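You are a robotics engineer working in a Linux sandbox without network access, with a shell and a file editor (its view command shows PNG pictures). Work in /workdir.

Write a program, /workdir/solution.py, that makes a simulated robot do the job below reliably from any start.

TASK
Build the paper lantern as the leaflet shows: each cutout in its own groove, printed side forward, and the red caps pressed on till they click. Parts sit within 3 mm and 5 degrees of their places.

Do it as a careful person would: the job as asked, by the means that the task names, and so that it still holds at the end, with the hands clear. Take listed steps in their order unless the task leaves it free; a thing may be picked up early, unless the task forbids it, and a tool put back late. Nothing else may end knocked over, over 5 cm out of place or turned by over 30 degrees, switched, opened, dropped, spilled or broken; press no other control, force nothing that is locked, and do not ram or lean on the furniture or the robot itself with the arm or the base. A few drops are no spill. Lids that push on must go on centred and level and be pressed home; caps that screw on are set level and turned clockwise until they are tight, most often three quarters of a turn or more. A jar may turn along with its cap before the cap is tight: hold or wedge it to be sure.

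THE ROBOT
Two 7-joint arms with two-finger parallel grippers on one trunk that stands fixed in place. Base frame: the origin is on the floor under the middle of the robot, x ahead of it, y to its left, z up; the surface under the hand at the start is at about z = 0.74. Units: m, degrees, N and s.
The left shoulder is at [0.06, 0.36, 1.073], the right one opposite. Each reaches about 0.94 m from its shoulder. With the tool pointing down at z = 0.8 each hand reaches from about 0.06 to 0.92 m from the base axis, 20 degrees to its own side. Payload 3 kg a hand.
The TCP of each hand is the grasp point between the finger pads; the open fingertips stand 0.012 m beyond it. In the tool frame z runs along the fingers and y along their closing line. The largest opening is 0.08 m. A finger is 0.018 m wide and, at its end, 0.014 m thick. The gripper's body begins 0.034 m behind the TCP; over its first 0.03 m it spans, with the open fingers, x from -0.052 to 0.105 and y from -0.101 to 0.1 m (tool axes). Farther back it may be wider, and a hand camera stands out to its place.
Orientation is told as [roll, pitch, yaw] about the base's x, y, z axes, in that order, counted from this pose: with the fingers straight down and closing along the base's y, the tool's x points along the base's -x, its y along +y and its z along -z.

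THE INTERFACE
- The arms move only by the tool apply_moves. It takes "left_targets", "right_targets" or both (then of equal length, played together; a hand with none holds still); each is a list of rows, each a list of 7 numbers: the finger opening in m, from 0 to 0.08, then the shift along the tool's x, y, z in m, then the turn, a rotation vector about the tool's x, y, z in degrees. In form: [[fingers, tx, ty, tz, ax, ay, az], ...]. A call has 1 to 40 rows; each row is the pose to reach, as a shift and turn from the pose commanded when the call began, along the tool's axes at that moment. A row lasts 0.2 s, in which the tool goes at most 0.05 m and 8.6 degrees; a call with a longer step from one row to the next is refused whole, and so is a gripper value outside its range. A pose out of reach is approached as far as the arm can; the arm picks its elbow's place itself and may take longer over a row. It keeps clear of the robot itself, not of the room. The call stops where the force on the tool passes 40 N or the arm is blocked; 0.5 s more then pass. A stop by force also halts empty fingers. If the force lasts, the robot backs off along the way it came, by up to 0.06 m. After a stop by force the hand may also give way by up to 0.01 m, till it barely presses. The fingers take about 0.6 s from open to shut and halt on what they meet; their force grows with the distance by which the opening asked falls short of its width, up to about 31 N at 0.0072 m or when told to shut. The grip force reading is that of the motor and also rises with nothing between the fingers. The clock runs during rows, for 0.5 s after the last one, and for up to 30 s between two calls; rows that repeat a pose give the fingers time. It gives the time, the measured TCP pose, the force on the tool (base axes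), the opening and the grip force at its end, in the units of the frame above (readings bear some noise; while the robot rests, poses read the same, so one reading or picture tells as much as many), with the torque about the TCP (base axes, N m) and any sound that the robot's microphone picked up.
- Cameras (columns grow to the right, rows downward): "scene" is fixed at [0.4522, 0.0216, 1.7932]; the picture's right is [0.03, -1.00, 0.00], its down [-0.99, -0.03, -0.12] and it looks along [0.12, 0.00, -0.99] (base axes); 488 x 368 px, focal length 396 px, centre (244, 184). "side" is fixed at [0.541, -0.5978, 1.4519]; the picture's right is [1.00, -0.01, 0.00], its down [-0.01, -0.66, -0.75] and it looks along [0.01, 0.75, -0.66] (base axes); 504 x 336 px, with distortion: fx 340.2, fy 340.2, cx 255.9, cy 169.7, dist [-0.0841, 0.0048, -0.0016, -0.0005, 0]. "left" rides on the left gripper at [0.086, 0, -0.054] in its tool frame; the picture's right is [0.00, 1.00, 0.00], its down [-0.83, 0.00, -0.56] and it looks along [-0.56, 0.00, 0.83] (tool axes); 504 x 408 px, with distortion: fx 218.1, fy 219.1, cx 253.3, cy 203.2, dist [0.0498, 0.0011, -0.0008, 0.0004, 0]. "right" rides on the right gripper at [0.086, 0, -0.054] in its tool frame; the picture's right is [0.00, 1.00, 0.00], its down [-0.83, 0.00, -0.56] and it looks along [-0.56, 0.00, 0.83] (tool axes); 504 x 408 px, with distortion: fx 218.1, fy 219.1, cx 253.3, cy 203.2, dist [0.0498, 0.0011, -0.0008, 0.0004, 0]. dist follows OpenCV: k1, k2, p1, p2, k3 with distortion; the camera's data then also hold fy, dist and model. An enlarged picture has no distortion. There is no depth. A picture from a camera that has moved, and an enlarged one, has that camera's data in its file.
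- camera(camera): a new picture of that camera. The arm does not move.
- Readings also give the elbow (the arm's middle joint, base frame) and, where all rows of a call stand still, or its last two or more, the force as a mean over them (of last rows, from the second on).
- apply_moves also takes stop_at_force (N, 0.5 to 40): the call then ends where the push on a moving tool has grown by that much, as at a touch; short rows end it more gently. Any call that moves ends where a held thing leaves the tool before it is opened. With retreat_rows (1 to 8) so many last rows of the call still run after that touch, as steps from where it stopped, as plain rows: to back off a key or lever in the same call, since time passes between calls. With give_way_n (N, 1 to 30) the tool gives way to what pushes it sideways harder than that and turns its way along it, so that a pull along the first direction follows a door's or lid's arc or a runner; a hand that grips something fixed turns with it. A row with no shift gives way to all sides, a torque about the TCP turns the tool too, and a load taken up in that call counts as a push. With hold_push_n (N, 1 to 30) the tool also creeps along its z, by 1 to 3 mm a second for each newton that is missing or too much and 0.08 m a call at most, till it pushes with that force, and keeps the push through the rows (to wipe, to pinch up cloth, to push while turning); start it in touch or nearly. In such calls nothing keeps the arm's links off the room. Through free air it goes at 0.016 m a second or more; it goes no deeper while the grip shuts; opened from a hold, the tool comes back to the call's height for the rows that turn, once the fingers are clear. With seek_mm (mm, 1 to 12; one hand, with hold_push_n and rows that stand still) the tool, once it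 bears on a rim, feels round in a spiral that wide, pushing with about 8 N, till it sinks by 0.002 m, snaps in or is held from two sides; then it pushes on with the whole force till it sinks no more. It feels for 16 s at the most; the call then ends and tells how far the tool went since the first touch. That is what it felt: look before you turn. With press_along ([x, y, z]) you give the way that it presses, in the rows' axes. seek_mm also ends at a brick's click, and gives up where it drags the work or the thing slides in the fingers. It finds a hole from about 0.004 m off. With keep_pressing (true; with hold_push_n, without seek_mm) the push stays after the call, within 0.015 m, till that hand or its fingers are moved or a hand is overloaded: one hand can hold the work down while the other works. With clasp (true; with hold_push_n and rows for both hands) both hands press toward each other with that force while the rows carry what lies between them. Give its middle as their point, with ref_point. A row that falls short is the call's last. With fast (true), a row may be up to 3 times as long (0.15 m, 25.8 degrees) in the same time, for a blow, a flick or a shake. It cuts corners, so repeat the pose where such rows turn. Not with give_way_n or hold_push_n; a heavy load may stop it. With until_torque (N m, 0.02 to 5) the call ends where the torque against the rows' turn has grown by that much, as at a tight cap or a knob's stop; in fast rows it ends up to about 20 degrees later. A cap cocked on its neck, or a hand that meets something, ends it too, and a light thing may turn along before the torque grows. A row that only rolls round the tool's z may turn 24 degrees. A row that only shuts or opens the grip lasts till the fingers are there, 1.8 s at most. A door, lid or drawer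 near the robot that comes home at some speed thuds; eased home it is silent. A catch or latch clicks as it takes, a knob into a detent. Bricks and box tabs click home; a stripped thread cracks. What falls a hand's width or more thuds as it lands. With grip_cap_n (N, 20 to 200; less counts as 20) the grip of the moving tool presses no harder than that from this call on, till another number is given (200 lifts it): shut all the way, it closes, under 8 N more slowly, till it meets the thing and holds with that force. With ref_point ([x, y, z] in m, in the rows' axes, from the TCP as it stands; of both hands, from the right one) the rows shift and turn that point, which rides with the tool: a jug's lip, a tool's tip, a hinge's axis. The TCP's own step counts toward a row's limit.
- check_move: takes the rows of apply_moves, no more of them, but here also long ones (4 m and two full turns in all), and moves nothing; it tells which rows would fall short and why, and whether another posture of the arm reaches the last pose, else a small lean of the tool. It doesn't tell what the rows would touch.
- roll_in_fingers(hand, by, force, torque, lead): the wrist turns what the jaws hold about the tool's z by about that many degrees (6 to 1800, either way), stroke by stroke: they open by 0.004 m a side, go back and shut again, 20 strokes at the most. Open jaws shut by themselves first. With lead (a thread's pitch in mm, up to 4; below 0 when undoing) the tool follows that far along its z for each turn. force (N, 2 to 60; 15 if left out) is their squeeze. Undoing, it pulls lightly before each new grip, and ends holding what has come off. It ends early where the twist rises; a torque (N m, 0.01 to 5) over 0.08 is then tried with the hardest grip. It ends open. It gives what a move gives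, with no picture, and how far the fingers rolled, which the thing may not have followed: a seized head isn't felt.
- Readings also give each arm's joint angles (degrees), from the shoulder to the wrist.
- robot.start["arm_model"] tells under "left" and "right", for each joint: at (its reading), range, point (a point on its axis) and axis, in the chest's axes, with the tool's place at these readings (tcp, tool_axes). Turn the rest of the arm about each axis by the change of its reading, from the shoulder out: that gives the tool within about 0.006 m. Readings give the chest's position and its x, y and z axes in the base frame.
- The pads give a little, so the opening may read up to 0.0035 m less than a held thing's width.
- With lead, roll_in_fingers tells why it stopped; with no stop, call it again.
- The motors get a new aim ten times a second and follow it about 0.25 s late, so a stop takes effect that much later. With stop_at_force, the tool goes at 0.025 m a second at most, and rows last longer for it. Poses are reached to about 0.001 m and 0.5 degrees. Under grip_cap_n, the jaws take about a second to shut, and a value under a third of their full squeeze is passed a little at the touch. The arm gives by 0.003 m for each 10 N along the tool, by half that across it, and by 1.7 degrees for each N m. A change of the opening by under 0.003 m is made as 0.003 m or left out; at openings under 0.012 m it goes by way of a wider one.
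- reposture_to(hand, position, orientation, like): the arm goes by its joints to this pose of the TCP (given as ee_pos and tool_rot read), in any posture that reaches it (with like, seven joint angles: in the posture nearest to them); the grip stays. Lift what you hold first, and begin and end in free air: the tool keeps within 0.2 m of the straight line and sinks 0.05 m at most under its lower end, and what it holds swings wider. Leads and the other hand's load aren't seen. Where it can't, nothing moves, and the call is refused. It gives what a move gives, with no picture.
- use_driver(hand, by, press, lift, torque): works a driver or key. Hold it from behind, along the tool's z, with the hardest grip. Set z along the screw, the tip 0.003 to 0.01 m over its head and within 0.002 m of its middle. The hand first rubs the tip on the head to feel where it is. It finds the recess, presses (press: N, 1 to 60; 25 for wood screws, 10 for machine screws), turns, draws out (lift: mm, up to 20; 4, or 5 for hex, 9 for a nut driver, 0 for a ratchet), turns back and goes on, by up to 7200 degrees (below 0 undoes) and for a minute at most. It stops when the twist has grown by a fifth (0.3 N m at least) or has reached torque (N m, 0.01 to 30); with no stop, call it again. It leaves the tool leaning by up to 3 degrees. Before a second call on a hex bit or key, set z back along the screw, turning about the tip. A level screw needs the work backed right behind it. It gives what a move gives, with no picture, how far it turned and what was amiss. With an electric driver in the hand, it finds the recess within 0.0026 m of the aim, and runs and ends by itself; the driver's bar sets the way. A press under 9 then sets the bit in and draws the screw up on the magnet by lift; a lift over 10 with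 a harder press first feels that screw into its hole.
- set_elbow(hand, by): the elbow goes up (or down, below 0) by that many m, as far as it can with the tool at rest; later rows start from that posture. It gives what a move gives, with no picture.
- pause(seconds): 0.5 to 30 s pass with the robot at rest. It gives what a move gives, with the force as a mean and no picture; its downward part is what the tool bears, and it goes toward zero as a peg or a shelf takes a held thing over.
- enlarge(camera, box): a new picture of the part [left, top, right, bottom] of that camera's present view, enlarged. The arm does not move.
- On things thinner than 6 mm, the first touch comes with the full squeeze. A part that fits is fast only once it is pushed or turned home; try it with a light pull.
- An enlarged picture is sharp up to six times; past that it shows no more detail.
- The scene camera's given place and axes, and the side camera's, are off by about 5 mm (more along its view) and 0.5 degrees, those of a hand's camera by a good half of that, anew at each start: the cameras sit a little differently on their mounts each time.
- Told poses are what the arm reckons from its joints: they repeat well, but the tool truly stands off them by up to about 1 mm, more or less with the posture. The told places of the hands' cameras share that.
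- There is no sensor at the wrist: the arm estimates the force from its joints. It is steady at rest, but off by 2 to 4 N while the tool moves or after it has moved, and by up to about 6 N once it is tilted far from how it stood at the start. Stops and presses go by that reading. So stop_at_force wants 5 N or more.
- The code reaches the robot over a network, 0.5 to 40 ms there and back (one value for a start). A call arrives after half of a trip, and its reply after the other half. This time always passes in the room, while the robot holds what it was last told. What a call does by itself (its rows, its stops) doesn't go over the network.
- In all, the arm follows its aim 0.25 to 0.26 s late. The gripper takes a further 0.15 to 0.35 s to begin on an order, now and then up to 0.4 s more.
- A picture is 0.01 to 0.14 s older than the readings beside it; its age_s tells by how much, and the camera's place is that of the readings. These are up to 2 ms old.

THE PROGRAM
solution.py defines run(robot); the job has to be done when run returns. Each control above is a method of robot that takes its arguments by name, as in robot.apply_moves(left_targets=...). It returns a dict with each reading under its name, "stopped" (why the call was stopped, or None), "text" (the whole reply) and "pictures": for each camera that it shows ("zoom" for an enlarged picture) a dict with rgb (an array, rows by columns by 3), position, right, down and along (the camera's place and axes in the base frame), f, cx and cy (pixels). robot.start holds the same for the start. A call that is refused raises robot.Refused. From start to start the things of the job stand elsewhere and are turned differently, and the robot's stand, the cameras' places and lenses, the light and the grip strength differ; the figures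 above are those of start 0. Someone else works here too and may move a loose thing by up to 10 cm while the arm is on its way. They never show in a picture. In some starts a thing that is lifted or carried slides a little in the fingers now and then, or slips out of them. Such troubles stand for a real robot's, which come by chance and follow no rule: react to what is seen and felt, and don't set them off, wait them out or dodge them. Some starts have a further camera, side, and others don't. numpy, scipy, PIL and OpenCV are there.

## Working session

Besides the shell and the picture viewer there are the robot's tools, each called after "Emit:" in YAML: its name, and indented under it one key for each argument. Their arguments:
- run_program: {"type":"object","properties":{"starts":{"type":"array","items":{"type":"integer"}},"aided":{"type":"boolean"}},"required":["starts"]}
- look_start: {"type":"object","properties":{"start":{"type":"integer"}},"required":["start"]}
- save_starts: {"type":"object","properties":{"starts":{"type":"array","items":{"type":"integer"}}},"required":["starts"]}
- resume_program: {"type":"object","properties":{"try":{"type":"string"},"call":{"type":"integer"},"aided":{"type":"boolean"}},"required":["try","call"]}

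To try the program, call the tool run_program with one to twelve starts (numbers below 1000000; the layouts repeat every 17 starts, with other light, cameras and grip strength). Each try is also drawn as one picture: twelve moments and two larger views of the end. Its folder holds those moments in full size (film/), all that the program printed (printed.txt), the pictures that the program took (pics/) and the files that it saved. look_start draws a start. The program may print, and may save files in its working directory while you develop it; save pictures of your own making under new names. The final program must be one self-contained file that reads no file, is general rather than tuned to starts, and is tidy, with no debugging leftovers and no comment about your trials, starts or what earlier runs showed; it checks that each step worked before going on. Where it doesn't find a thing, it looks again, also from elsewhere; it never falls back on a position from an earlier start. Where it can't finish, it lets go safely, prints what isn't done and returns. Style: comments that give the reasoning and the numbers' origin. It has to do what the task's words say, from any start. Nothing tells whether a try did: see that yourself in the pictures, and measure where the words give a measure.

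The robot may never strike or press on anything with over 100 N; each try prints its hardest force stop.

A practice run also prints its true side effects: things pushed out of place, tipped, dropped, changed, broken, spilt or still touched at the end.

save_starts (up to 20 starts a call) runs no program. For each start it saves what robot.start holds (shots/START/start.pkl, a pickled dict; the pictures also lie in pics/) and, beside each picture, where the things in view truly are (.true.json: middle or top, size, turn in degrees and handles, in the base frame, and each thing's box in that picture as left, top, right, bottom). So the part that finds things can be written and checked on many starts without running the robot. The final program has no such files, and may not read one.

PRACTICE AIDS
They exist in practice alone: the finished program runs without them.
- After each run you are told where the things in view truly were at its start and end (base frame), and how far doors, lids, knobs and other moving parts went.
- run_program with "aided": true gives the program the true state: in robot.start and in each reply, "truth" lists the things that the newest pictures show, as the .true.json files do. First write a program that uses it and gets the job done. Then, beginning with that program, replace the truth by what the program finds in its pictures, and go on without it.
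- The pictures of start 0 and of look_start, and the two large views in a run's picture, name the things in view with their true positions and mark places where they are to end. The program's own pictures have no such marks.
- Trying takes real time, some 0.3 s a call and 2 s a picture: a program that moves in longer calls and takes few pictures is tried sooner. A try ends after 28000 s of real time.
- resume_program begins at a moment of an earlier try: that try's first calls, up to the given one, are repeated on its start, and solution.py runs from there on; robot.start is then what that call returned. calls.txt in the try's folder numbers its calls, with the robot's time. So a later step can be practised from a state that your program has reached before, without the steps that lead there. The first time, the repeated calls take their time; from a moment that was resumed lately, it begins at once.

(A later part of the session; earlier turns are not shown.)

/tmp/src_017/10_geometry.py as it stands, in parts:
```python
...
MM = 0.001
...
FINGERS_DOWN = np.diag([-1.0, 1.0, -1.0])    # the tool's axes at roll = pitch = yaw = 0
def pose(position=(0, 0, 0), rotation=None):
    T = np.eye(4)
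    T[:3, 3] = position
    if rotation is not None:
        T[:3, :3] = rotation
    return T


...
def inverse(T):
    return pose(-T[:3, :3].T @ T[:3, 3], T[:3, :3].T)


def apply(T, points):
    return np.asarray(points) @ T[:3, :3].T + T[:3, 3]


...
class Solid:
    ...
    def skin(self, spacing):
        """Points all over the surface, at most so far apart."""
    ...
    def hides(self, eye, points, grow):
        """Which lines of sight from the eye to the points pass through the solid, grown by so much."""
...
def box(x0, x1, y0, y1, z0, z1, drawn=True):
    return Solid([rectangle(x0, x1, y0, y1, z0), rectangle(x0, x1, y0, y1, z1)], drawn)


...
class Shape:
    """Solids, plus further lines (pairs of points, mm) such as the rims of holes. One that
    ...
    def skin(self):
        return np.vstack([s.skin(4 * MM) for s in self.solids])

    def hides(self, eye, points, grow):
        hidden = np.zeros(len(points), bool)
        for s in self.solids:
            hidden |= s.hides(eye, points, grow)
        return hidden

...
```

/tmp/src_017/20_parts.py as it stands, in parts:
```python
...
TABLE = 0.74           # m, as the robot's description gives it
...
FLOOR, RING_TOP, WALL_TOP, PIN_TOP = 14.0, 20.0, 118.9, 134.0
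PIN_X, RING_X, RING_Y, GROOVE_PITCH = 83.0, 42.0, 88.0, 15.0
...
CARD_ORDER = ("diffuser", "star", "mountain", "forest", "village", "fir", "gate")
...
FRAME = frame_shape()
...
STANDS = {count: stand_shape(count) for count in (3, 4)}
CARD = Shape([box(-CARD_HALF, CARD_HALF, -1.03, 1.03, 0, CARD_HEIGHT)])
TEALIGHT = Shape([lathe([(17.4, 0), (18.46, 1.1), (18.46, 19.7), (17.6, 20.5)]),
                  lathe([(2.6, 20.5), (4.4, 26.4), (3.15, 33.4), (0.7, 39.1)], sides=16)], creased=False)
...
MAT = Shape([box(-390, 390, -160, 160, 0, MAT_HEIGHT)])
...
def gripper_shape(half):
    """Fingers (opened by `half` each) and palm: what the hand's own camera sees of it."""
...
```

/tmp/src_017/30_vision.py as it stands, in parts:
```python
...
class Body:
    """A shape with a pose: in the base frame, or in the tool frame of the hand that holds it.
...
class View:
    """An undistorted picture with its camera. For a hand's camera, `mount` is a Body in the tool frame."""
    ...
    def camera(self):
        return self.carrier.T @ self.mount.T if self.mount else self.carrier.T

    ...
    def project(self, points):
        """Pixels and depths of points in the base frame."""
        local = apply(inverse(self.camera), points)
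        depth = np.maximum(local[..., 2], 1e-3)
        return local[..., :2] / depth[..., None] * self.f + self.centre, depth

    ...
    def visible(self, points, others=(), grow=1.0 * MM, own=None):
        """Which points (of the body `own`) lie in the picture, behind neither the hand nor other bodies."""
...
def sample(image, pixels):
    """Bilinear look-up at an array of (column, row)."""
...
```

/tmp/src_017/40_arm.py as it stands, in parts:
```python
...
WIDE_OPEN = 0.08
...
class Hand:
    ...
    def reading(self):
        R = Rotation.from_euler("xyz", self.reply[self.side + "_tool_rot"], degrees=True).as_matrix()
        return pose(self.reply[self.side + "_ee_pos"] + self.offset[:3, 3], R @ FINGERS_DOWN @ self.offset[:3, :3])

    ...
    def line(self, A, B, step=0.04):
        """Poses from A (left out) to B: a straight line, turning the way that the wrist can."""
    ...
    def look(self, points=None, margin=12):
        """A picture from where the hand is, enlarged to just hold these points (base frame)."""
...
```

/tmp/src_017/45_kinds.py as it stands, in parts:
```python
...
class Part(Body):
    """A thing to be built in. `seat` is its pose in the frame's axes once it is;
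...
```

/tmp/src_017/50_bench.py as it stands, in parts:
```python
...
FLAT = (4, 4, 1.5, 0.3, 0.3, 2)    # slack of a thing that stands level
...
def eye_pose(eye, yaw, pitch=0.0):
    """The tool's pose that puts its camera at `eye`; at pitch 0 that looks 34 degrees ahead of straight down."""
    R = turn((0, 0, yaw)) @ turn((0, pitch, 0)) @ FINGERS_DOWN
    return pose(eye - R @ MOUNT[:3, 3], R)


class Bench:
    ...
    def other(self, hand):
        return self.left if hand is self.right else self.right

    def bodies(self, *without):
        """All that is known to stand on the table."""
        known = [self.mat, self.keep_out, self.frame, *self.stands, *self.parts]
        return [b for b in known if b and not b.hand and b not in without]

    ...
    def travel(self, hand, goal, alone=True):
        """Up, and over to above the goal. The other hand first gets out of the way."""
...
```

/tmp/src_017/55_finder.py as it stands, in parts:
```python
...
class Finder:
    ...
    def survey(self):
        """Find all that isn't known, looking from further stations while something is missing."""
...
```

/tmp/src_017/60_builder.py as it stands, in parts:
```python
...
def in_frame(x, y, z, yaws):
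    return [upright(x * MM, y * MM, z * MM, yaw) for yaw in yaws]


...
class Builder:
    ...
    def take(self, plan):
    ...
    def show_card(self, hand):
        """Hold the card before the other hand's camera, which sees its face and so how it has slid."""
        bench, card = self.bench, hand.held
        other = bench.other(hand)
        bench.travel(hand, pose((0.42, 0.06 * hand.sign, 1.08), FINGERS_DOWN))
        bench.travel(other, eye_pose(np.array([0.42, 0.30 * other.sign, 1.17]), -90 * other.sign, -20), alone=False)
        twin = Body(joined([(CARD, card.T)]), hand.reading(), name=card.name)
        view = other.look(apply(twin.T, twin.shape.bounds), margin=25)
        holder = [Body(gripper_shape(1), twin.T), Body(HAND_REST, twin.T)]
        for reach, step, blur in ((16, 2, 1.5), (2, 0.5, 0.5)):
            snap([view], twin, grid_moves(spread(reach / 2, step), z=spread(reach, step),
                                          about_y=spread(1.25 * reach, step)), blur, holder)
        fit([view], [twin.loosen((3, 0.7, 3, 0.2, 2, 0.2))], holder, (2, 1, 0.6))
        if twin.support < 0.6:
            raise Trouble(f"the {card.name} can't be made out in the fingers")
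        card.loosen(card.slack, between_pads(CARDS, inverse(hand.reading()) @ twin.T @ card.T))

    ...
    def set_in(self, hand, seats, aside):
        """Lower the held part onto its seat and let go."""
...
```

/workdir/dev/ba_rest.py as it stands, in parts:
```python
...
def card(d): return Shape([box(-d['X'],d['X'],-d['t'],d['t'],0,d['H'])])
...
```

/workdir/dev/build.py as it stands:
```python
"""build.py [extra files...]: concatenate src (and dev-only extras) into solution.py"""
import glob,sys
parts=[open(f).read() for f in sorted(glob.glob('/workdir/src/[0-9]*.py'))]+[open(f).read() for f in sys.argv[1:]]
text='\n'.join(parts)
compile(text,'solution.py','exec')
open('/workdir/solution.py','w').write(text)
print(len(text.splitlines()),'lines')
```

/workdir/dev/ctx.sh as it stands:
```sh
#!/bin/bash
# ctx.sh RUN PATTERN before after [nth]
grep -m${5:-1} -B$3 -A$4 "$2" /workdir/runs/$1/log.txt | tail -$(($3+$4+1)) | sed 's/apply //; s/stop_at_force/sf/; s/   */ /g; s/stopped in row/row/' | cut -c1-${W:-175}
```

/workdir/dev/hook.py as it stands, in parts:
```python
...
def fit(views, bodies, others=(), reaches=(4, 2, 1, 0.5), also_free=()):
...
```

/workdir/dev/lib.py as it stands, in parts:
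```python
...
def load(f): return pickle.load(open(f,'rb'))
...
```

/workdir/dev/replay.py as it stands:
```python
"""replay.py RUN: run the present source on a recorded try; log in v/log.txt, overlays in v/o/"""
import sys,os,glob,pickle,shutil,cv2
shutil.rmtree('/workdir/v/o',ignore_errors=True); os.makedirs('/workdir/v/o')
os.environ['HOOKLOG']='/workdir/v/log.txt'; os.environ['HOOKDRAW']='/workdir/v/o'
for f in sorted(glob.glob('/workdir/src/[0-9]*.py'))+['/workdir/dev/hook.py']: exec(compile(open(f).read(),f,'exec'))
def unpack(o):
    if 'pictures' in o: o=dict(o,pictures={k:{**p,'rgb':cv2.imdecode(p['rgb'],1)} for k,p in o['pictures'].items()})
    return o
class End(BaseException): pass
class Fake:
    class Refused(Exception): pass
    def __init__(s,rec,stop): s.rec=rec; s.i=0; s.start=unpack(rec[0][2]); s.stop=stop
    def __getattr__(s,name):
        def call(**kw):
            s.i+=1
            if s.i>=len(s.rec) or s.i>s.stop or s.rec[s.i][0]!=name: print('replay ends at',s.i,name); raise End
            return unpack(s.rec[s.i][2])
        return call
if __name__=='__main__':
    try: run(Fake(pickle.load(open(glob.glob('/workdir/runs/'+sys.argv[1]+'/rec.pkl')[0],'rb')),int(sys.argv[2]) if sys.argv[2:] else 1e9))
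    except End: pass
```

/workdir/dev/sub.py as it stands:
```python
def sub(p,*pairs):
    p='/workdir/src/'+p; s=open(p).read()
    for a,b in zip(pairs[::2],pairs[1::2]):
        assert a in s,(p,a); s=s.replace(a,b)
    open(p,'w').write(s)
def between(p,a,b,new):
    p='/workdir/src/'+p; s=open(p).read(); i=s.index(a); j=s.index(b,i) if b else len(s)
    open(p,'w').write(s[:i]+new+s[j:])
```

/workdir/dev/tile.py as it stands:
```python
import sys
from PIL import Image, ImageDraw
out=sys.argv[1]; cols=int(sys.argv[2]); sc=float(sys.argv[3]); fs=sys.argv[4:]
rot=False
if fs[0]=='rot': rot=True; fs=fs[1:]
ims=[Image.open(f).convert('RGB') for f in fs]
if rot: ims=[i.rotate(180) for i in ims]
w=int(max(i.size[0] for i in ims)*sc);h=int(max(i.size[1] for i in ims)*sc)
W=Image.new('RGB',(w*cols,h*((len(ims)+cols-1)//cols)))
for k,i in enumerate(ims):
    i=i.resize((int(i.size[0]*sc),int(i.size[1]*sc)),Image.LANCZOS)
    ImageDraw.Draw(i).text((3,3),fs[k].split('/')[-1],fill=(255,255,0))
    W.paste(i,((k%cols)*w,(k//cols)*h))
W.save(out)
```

View /workdir/v/a.png

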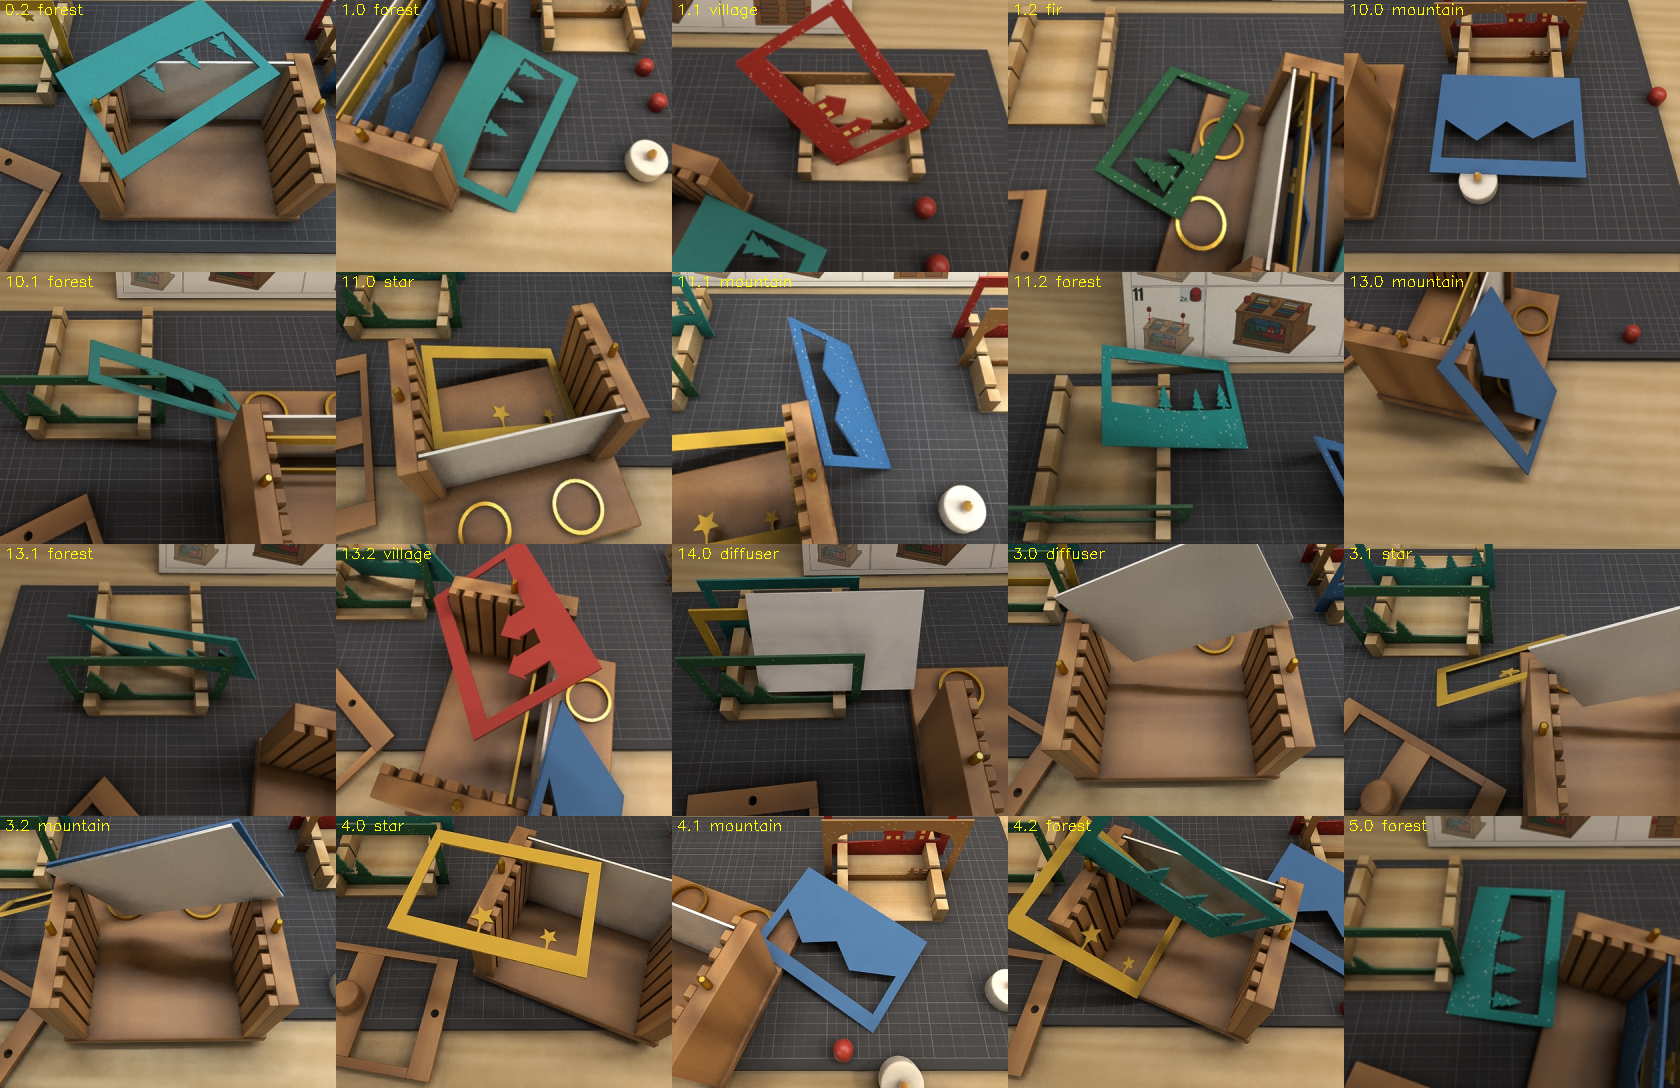

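```bash
cd /workdir; grep -A3 "show_card" runs/01[5-7]*/log.txt | grep -c . ; grep -A6 "show_card" runs/01[4-7]*/log.txt | grep -E "fit .* (star|mountain|forest|village|fir|gate|diffuser) " | sed 's/   */ /g' | cut -c1-90 | awk '{print $1,$4,$5,$6}' | sort -k3,3 | head -50
```

```text
99
runs/014_start0/log.txt-106 [106] diffuser 0.84/166
runs/014_start1/log.txt-108 [108] diffuser 0.87/152
runs/017_start16/log.txt-112 [112] diffuser 0.95/164
runs/017_start40/log.txt-116 [116] diffuser 0.87/143
runs/014_start0/log.txt-180 [180] forest 0.99/166
runs/017_start40/log.txt-188 [188] forest 0.98/95
runs/017_start40/log.txt-227 [227] forest 1.00/98
runs/017_start7/log.txt-194 [194] forest 1.00/80
runs/016_start13/log.txt-268 [268] gate 0.96/97
runs/016_start8/log.txt-254 [254] gate 0.93/75
runs/016_start10/log.txt-160 [160] mountain 0.96/92
runs/016_start10/log.txt-171 [171] mountain 0.99/91
runs/016_start8/log.txt-153 [153] mountain 0.99/164
runs/014_start1/log.txt-157 [157] star 0.97/152
runs/015_start2/log.txt-134 [134] star 0.91/153
runs/017_start7/log.txt-143 [143] star 0.97/155
runs/016_start8/log.txt-203 [203] village 0.96/80
```

```bash
cd /workdir; python dev/replay.py 017_start40 232 | tail -1; python dev/tile.py v/a.png 4 0.4 v/o/185.jpg v/o/192.jpg v/o/195.jpg v/o/198.jpg v/o/188.jpg v/o/223.jpg v/o/227.jpg v/o/231.jpg; W=150 dev/ctx.sh 017_start40 "lined up" 0 42 | grep -E "corners|forest|seat"
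```

```text
replay ends at 233 enlarge
216 322.9 TROUBLE the forest can't be lined up
217 324.2 off seat [1.8 0.3 150.6][-0.3 -0.0 -0.1]
218 325.4 off seat [-0.1 0.2 149.7][-0.3 -0.1 -0.1]
220 325.4 fit [220] corners 1.00/6 moved [-0.8 -0.0 0.9][-0.0 0.8 0.0] at [-11.0 -0.0 103.0] 180.0 tilt 2.2
221 328.2 off seat [-0.6 0.1 111.1][0.1 0.2 0.4]
223 328.2 fit [223] corners 0.50/6 moved [0.8 0.0 0.4][0.0 0.2 -0.0] at [-12.5 0.0 103.6] -180.0 tilt 1.7
224 329.6 off seat [1.4 0.6 150.8][0.2 -0.4 0.4]
227 335.4 fit [227] forest 1.00/98 moved [0.3 0.7 0.4][-0.1 -0.2 -0.0] at [418.6 61.2 1078.6] 179.9 tilt 179.7
229 339.9 off seat [0.8 -0.2 150.8][-0.0 -0.3 -0.1]
231 339.9 fit [231] corners 1.00/6 moved [0.9 0.0 0.2][0.0 0.1 -0.0] at [-13.0 0.0 103.8] -180.0 tilt 1.5
232 342.7 off seat [-0.6 0.1 111.3][-0.0 -0.1 -0.1]
234 342.7 fit [234] corners 1.00/6 moved [-0.7 0.0 0.7][-0.0 0.6 0.0] at [-11.5 0.0 103.2] 180.0 tilt 2.1
235 344.2 off seat [-0.1 -0.3 111.0][-0.0 0.4 -0.1]
237 344.2 fit [237] corners 1.00/6 moved [0.9 0.0 0.2][-0.0 0.1 0.0] at [-13.0 0.0 103.7] 180.0 tilt 1.5
238 345.7 off seat [0.5 0.6 111.2][-0.0 -0.1 -0.1]
240 345.7 fit [240] corners 1.00/6 moved [0.9 0.0 0.2][0.0 0.1 -0.0] at [-13.0 0.0 103.8] -180.0 tilt 1.5
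241 347.0 off seat [0.6 -0.5 110.3][-0.0 -0.1 -0.1]
242 351.5 off seat [-0.2 0.3 14.6][-0.0 -0.1 -0.1]
```

View /workdir/v/a.png

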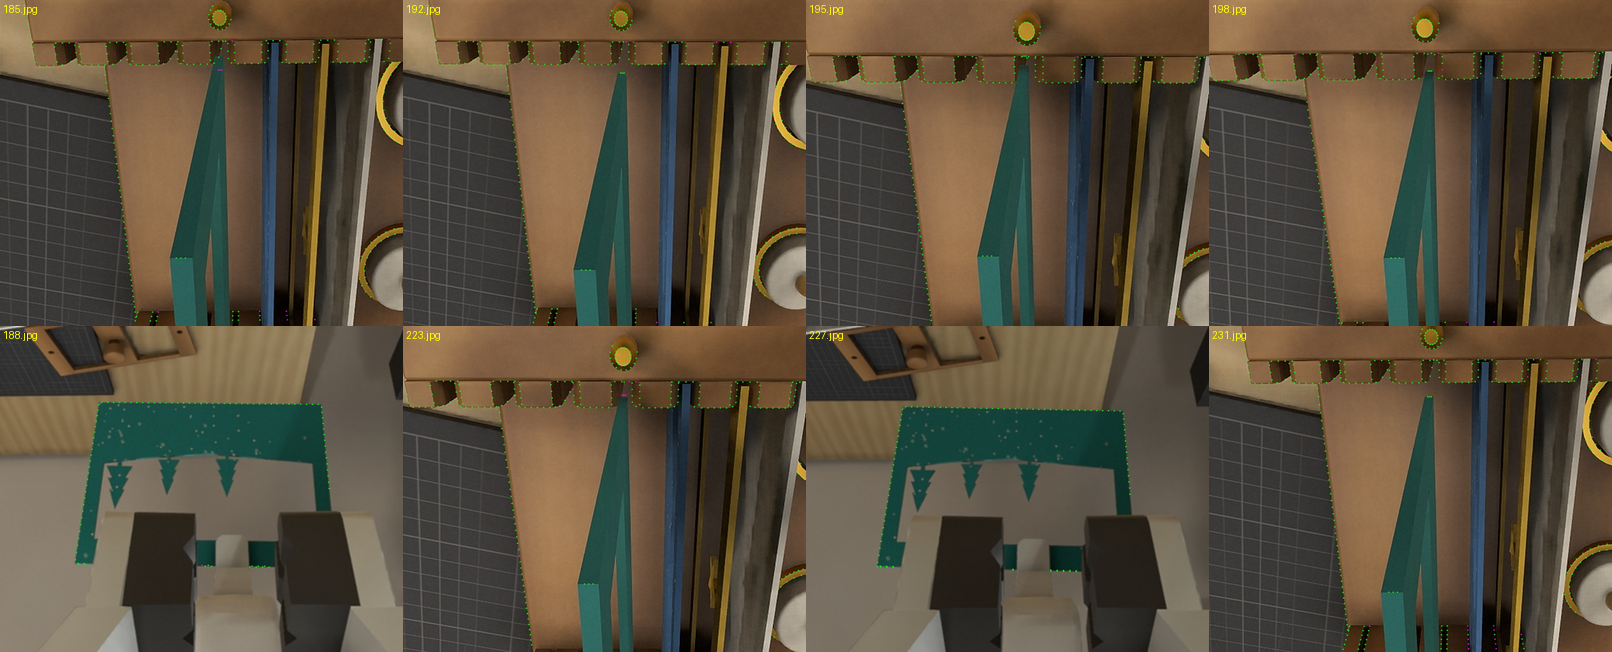

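```bash
cd /workdir; cat > dev/offline.py <<'E'
exec(open('/workdir/dev/lib.py').read())
def mkview(d,mounts):
    v=View.__new__(View); v.rgb=cv2.imdecode(d['png'],1); v.smooth=cv2.GaussianBlur(v.rgb.astype(np.float32),(0,0),.7)
    v.f,v.centre=d['f'],d['centre']; v.size=np.array(v.rgb.shape[1::-1]); v.mount=Body(None,mounts[d['side']]); v.tensors={}
    v.carrier=Body(None,d['carrier']); v.blockers=[Body(gripper_shape(round(abs(d['half'])/MM*4)/4),np.eye(4),hand=True)]; v.side=d['side']
    return v
def mkbench(s):
    b=Bench.__new__(Bench); b.mat=Body(MAT,s['mat'],name='mat'); b.frame=Body(FRAME,s['frame'],FLAT,name='frame')
    b.keep_out=Body(Shape([box(-500,500,180+.36*z,400,0,z+10,False) for z in range(0,260,10)]),s['keep_out'],name='keep')
    b.stands=[Body(STANDS[n],T,FLAT,name='stand') for n,T in s['stands']]; b.parts=[]
    for p in s['parts']:
        q=Part(globals()[p['kind']],p['T'],p['name']); q.seat,q.slot,q.colour=p['seat'],p['slot'],p['colour']; q.stand=None if p['stand'] is None else b.stands[p['stand']]; b.parts.append(q)
    return b
def drops(run='018'):
    for f in sorted(glob.glob('/workdir/runs/%s_*/drops.pkl'%run)):
        D=load(f)
        for i,d in enumerate(D['drops']):
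            m=d['bench']['mounts']
            yield '%s.%d'%(f.split('start')[1].split('/')[0],i),d,mkbench(d['bench']),[mkview(v,m) for v in d['views']],[mkview(v,m) for v in d['near']]
E
cat > /tmp/t.py <<'E'
exec(open('/workdir/dev/offline.py').read())
S=collections.defaultdict(list)
for tag,d,b,ov,near in drops():
    for v in near+ov[:1]:
        B=b.bodies(b.keep_out)
        for body in B:
            P=apply(body.T,body.shape.skin[::7] if body is not b.mat else body.shape.skin[::50])
            if body.shape is CARD:
                x=np.arange(-70,70,2.); P=apply(body.T,np.vstack([np.c_[x,0*x+s,0*x+99] for s in (-1.1,1.1)])*MM)
            if body.shape is TEALIGHT: P=apply(body.T,np.array([(r*np.cos(a),r*np.sin(a),20.6) for r in (9,12,15) for a in np.arange(0,6.2,.3)])*MM)
            ok=v.visible(P,B,0.0,body); into=inverse(body.T)
            ok&=~body.shape.hides(apply(into,v.camera[:3,3]),apply(into,P),-.05*MM)
            if ok.sum()>15:
                c=sample(v.smooth,v.project(P[ok])[0]); c=np.median(c,0)
                S[body.name].append([*(c[:2]/c.sum()),c.mean(),v.side=='left',int(tag.split('.')[0])])
        P=np.array([[x,y,TABLE] for x in np.arange(.35,.5,.01) for y in np.arange(-.4,.4,.02)]); ok=v.visible(P,B)
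        if ok.sum()>15:
            c=np.median(sample(v.smooth,v.project(P[ok])[0]),0); S['table'].append([*(c[:2]/c.sum()),c.mean(),v.side=='left',int(tag.split('.')[0])])
np.set_printoptions(precision=3)
for k,a in S.items():
    a=np.array(a); print('%-9s'%k,len(a),'r',np.percentile(a[:,0],[5,50,95]),'g',np.percentile(a[:,1],[5,50,95]),'L',np.percentile(a[:,2],[5,50,95]).round())
for k in ('frame','gate','mat','table','tealight'):
    a=np.array(S[k]); print(k,' '.join('%d%s:%.3f/%.3f'%(s,'rl'[l],*np.median(a[(a[:,4]==s)&(a[:,3]==l),:2],0)) for s in (0,1,3,4,5) for l in (0,1) if ((a[:,4]==s)&(a[:,3]==l)).any()))
print(ov[0].size)
E
python /tmp/t.py
```

```text
mat       100 r [0.316 0.339 0.352] g [0.325 0.332 0.341] L [47. 61. 73.]
frame     95 r [0.35  0.454 0.483] g [0.324 0.334 0.384] L [46. 74. 93.]
stand     125 r [0.254 0.414 0.451] g [0.317 0.342 0.364] L [ 53.  87. 124.]
fir       33 r [0.228 0.246 0.369] g [0.354 0.476 0.488] L [26. 36. 62.]
forest    10 r [0.107 0.123 0.137] g [0.456 0.46  0.467] L [25. 46. 54.]
diffuser  47 r [0.302 0.374 0.425] g [0.308 0.338 0.361] L [ 66. 104. 138.]
roof      51 r [0.429 0.457 0.473] g [0.322 0.328 0.332] L [65. 85. 98.]
mountain  23 r [0.19  0.223 0.277] g [0.327 0.336 0.343] L [32. 59. 84.]
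gate      45 r [0.475 0.499 0.52 ] g [0.309 0.334 0.338] L [55. 63. 76.]
village   27 r [0.621 0.687 0.729] g [0.171 0.184 0.209] L [38. 46. 54.]
tealight  88 r [0.34  0.355 0.369] g [0.334 0.338 0.341] L [176. 204. 243.]
cap       90 r [0.498 0.533 0.579] g [0.232 0.248 0.264] L [63. 76. 94.]
table     60 r [0.392 0.408 0.419] g [0.342 0.346 0.349] L [116. 138. 166.]
star      28 r [0.356 0.506 0.569] g [0.333 0.375 0.392] L [ 46.  63. 135.]
frame 0r:0.471/0.336 0l:0.429/0.337 1r:0.351/0.388 1l:0.415/0.347 3r:0.472/0.334 3l:0.439/0.333 4r:0.471/0.333 4l:0.458/0.333 5r:0.466/0.331 5l:0.434/0.342
gate 0r:0.473/0.335 0l:0.480/0.341 1r:0.520/0.311 3r:0.493/0.336 4r:0.514/0.335 4l:0.504/0.333 5r:0.506/0.330
mat 0r:0.333/0.331 0l:0.316/0.332 1r:0.346/0.330 1l:0.338/0.334 3r:0.336/0.335 3l:0.331/0.331 4r:0.350/0.333 4l:0.349/0.333 5r:0.351/0.332 5l:0.328/0.341
table 0r:0.403/0.346 0l:0.388/0.348 1r:0.415/0.345 1l:0.413/0.343 3r:0.405/0.349 3l:0.400/0.346 4r:0.417/0.347 4l:0.416/0.345 5r:0.419/0.346 5l:0.420/0.344
tealight 0r:0.352/0.339 0l:0.337/0.338 1r:0.366/0.337 1l:0.347/0.343 3r:0.355/0.341 3l:0.349/0.338 4r:0.365/0.339 4l:0.367/0.339 5r:0.368/0.338
[504 408]
```

```bash
cd /workdir; python - <<'E'
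exec(open('dev/sub.py').read())
sub('60_builder.py',"""        other = bench.other(hand)
        bench.travel(hand, pose((0.42""","""        other = bench.other(hand)
        other.opening = WIDE_OPEN
        bench.travel(hand, pose((0.42""")
E
cat > dev/cards.py <<'E'
def _build(self):
    bench=self.bench; self.finder.survey(); out={}
    for i,name in enumerate(CARD_ORDER):
        if name=='diffuser': continue
        plan=self.plan([p for p in bench.parts if p.name==name],in_frame(0,(3-i)*GROOVE_PITCH,FLOOR,[0])); hand,card=plan.hand,plan.part
        self.take(plan); other=bench.other(hand); other.opening=WIDE_OPEN
        bench.travel(hand, pose((0.42, 0.06 * hand.sign, 1.12), FINGERS_DOWN))
        bench.travel(other, eye_pose(np.array([0.42, 0.22 * other.sign, 1.14]), -90 * other.sign, -25), alone=False)
        twin=Body(CARD,hand.reading()@card.T,(3,3,3,1,2,1),name=name)
        view=other.look(apply(twin.T,CARD.bounds),margin=6)
        fit([view],[twin],[Body(gripper_shape(1),hand.reading())],(4,2,1,.5))
        x,z=np.meshgrid(np.arange(-80,80,.2),np.arange(109,-5,-.2))
        y=np.sign((inverse(twin.T)@view.camera)[1,3])
        im=sample(view.rgb.astype(np.float32),view.project(apply(twin.T,np.dstack([x,0*x+y,z])*MM))[0])
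        cv2.imwrite('card_%s.png'%name,im[...,::-1]); print(name,y,twin.support)
        self.set_in(hand,[plan.seat],0)
Builder.build=_build
E
python dev/build.py dev/hook.py dev/cards.py
```

```text
1711 lines
```

Emit:
run_program:
  starts: [0]

```text
start 0: the program crashed; ended at 202 s after 118 calls; force stops 0; side effects: none; picture: runs/019_start0/film.png
truly, at the start (base frame, m): lantern frame middle [0.642, 0.12, 0.815], turned -90.0 degrees; gate cutout middle [0.735, -0.1, 0.806], turned -90.0 degrees; fir cutout middle [0.695, 0.34, 0.806], turned -90.0 degrees; village cutout middle [0.775, -0.1, 0.806], turned -90.0 degrees; forest cutout middle [0.775, 0.34, 0.806], turned -90.0 degrees; mountain cutout middle [0.695, -0.1, 0.806], turned -90.0 degrees; star cutout middle [0.737, 0.34, 0.806], turned -90.0 degrees; diffuser sheet middle [0.815, 0.34, 0.806], turned -90.0 degrees; roof frame middle [0.534, 0.344, 0.763], turned 159.0 degrees; battery tealight middle [0.537, -0.193, 0.767], turned -117.0 degrees; battery tealight middle [0.6, -0.16, 0.767], turned 60.0 degrees; pin cap middle [0.549, -0.063, 0.758], turned -24.0 degrees; pin cap middle [0.699, -0.225, 0.758], turned 92.0 degrees; card stand middle [0.735, -0.1, 0.764], turned -90.0 degrees; project board middle [0.69, 0.12, 0.744], turned -90.0 degrees; card stand middle [0.755, 0.34, 0.764], turned -90.0 degrees
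truly, at the end (base frame, m): lantern frame middle [0.642, 0.12, 0.815], turned -90.0 degrees; gate cutout middle [0.735, -0.1, 0.806], turned -89.0 degrees; fir cutout middle [0.695, 0.34, 0.806], turned -90.0 degrees; village cutout middle [0.775, -0.1, 0.806], turned -89.0 degrees; forest cutout middle [0.455, 0.101, 0.787], turned -18.0 degrees; mountain cutout middle [0.628, 0.12, 0.814], turned -90.0 degrees; star cutout middle [0.643, 0.12, 0.814], turned -90.0 degrees; diffuser sheet middle [0.815, 0.34, 0.806], turned -90.0 degrees; roof frame middle [0.534, 0.344, 0.763], turned 159.0 degrees; battery tealight middle [0.537, -0.193, 0.767], turned -117.0 degrees; battery tealight middle [0.6, -0.16, 0.767], turned 60.0 degrees; pin cap middle [0.549, -0.063, 0.758], turned -24.0 degrees; pin cap middle [0.699, -0.225, 0.758], turned 92.0 degrees; napkin middle [0.393, -0.619, 0.761], its own corners [[0.403, -0.575, 0.74], [0.446, -0.665, 0.747], [0.327, -0.732, 0.74], [0.28, -0.566, 0.74]], 35% lying open; project board middle [0.69, 0.12, 0.744], turned -90.0 degrees
[ WARN:0@114.673] global loadsave.cpp:1063 imwrite_ Unsupported depth image for selected encoder is fallbacked to CV_8U.
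star -1.0 0.9907407407407407
mountain -1.0 0.9953703703703703
forest -1.0 1.0
Traceback (most recent call last):
  File "solution.py", line 1692, in run
    try: _run2(robot)
         ~~~~~^^^^^^^
  File "solution.py", line 1669, in run
    _run(_Spy(robot))
    ~~~~^^^^^^^^^^^^^
  File "solution.py", line 1603, in run
    Builder(robot).build()
    ~~~~~~~~~~~~~~~~~~~~^^
  File "solution.py", line 1710, in _build
    self.set_in(hand,[plan.seat],0)
    ~~~~~~~~~~~^^^^^^^^^^^^^^^^^^^^
  File "solution.py", line 1654, in g
    t = _tm.process_time(); r = f(self, *a, **k)
                                ~^^^^^^^^^^^^^^^
  File "solution.py", line 1489, in set_in
    seat = self.aim(hand, seats)
  File "solution.py", line 1477, in aim
    bench.travel(hand, self.above(hand, seat, height))
    ~~~~~~~~~~~~^^^^^^^^^^^^^^^^^^^^^^^^^^^^^^^^^^^^^^
  File "solution.py", line 961, in travel
    if not hand.move(self.raised(hand, goal), rest=2) and hand.reply["stopped"]:
           ~~~~~~~~~^^^^^^^^^^^^^^^^^^^^^^^^^^^^^^^^^
  File "solution.py", line 768, in move
    return all(self.play(poses[i:i + size], **options) for i in range(0, len(poses), size))
  File "solution.py", line 768, in <genexpr>
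    return all(self.play(poses[i:i + size], **options) for i in range(0, len(poses), size))
               ~~~~~~~~~^^^^^^^^^^^^^^^^^^^^^^^^^^^^^^
  File "solution.py", line 1677, in _pl
    r = _play(self, poses, **o)
  File "solution.py", line 739, in play
    self.check_load()
    ~~~~~~~~~~~~~~~^^
  File "solution.py", line 757, in check_load
    raise Trouble(f"the {part.name} slipped out of the fingers", part)
<run_path>.Trouble: the forest slipped out of the fingers
```

```bash
cd /workdir; tail -32 runs/019_start0/log.txt | grep -E "apply|repos" | sed 's/   */ /g' | cut -c1-170; sed -i "s/if name=='diffuser': continue/if i<4: continue/" dev/cards.py; python dev/build.py dev/hook.py dev/cards.py
```

```text
1711 lines
```

Emit:
run_program:
  starts: [5]
  aided: true

```text
start 5: the program ran to its end; ended at 211 s after 123 calls; force stops 0; side effects: none; picture: runs/020_start5/film.png
truly, at the start (base frame, m): lantern frame middle [0.593, 0.017, 0.815], turned 162.0 degrees; gate cutout middle [0.735, -0.2, 0.806], turned -90.0 degrees; fir cutout middle [0.695, 0.24, 0.806], turned -90.0 degrees; village cutout middle [0.775, -0.2, 0.806], turned -90.0 degrees; forest cutout middle [0.775, 0.24, 0.806], turned -90.0 degrees; mountain cutout middle [0.695, -0.2, 0.806], turned -90.0 degrees; star cutout middle [0.737, 0.24, 0.806], turned -90.0 degrees; diffuser sheet middle [0.815, 0.24, 0.806], turned -90.0 degrees; roof frame middle [0.509, 0.23, 0.762], turned -17.0 degrees; battery tealight middle [0.52, -0.26, 0.765], turned 8.0 degrees; battery tealight middle [0.532, -0.144, 0.767], turned 101.0 degrees; pin cap middle [0.531, -0.308, 0.758], turned -2.0 degrees; pin cap middle [0.653, -0.158, 0.758], turned -112.0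 degrees; card stand middle [0.755, 0.24, 0.764], turned -90.0 degrees; card stand middle [0.735, -0.2, 0.764], turned -90.0 degrees; project board middle [0.69, 0.02, 0.744], turned -90.0 degrees
truly, at the end (base frame, m): lantern frame middle [0.593, 0.017, 0.815], turned 162.0 degrees; gate cutout middle [0.616, 0.088, 0.814], turned 161.0 degrees; fir cutout middle [0.613, 0.073, 0.814], turned 162.0 degrees; village cutout middle [0.607, 0.059, 0.814], turned 162.0 degrees; forest cutout middle [0.775, 0.24, 0.806], turned -90.0 degrees; mountain cutout middle [0.695, -0.2, 0.806], turned -90.0 degrees; star cutout middle [0.737, 0.241, 0.806], turned -90.0 degrees; diffuser sheet middle [0.815, 0.24, 0.806], turned -90.0 degrees; roof frame middle [0.509, 0.23, 0.762], turned -17.0 degrees; battery tealight middle [0.52, -0.26, 0.765], turned 8.0 degrees; battery tealight middle [0.532, -0.144, 0.767], turned 101.0 degrees; pin cap middle [0.531, -0.308, 0.758], turned -2.0 degrees; pin cap middle [0.653, -0.158, 0.758], turned -112.0 degrees; project board middle [0.69, 0.02, 0.744], turned -90.0 degrees; card stand middle [0.755, 0.24, 0.764], turned -90.0 degrees; card stand middle [0.735, -0.2, 0.764], turned -90.0 degrees
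[ WARN:0@123.085] global loadsave.cpp:1063 imwrite_ Unsupported depth image for selected encoder is fallbacked to CV_8U.
village -1.0 0.9814814814814815
fir -1.0 1.0
gate -1.0 0.9861751152073732
```

```bash
cd /workdir; ls runs/019_start0 runs/020_start5 | tr '\n' ' '; python - <<'E'
import cv2,glob,numpy as np
ims=[]
for n in ('star','mountain','forest','village','fir','gate'):
    f=glob.glob('runs/0[12][09]_start*/card_%s.png'%n)
    if not f: print('no',n); continue
    im=cv2.imread(f[0]); im=np.clip(im*1.6,0,255).astype(np.uint8); g=im.copy()
    for x in range(-70,71,10): cv2.line(g,((x+80)*5,0),((x+80)*5,570),(255,255,255),1); cv2.putText(im,str(x),((x+80)*5-10,566),0,.4,(0,255,255),1)
    for z in range(0,105,10): cv2.line(g,(0,(109-z)*5),(800,(109-z)*5),(255,255,255),1); cv2.putText(im,str(z),(0,(109-z)*5),0,.4,(0,255,255),1)
    ims.append(cv2.addWeighted(im,.8,g,.2,0))
while len(ims)%2: ims.append(ims[0]*0)
cv2.imwrite('v/a.png',np.vstack([np.hstack(ims[i:i+2]) for i in range(0,len(ims),2)]))
E
```

```text
runs/019_start0: calls.txt card_forest.png card_mountain.png card_star.png film film.png log.txt pics printed.txt rec.pkl solution.py  runs/020_start5: calls.txt card_fir.png card_gate.png card_village.png film film.png log.txt pics printed.txt rec.pkl solution.py 
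```

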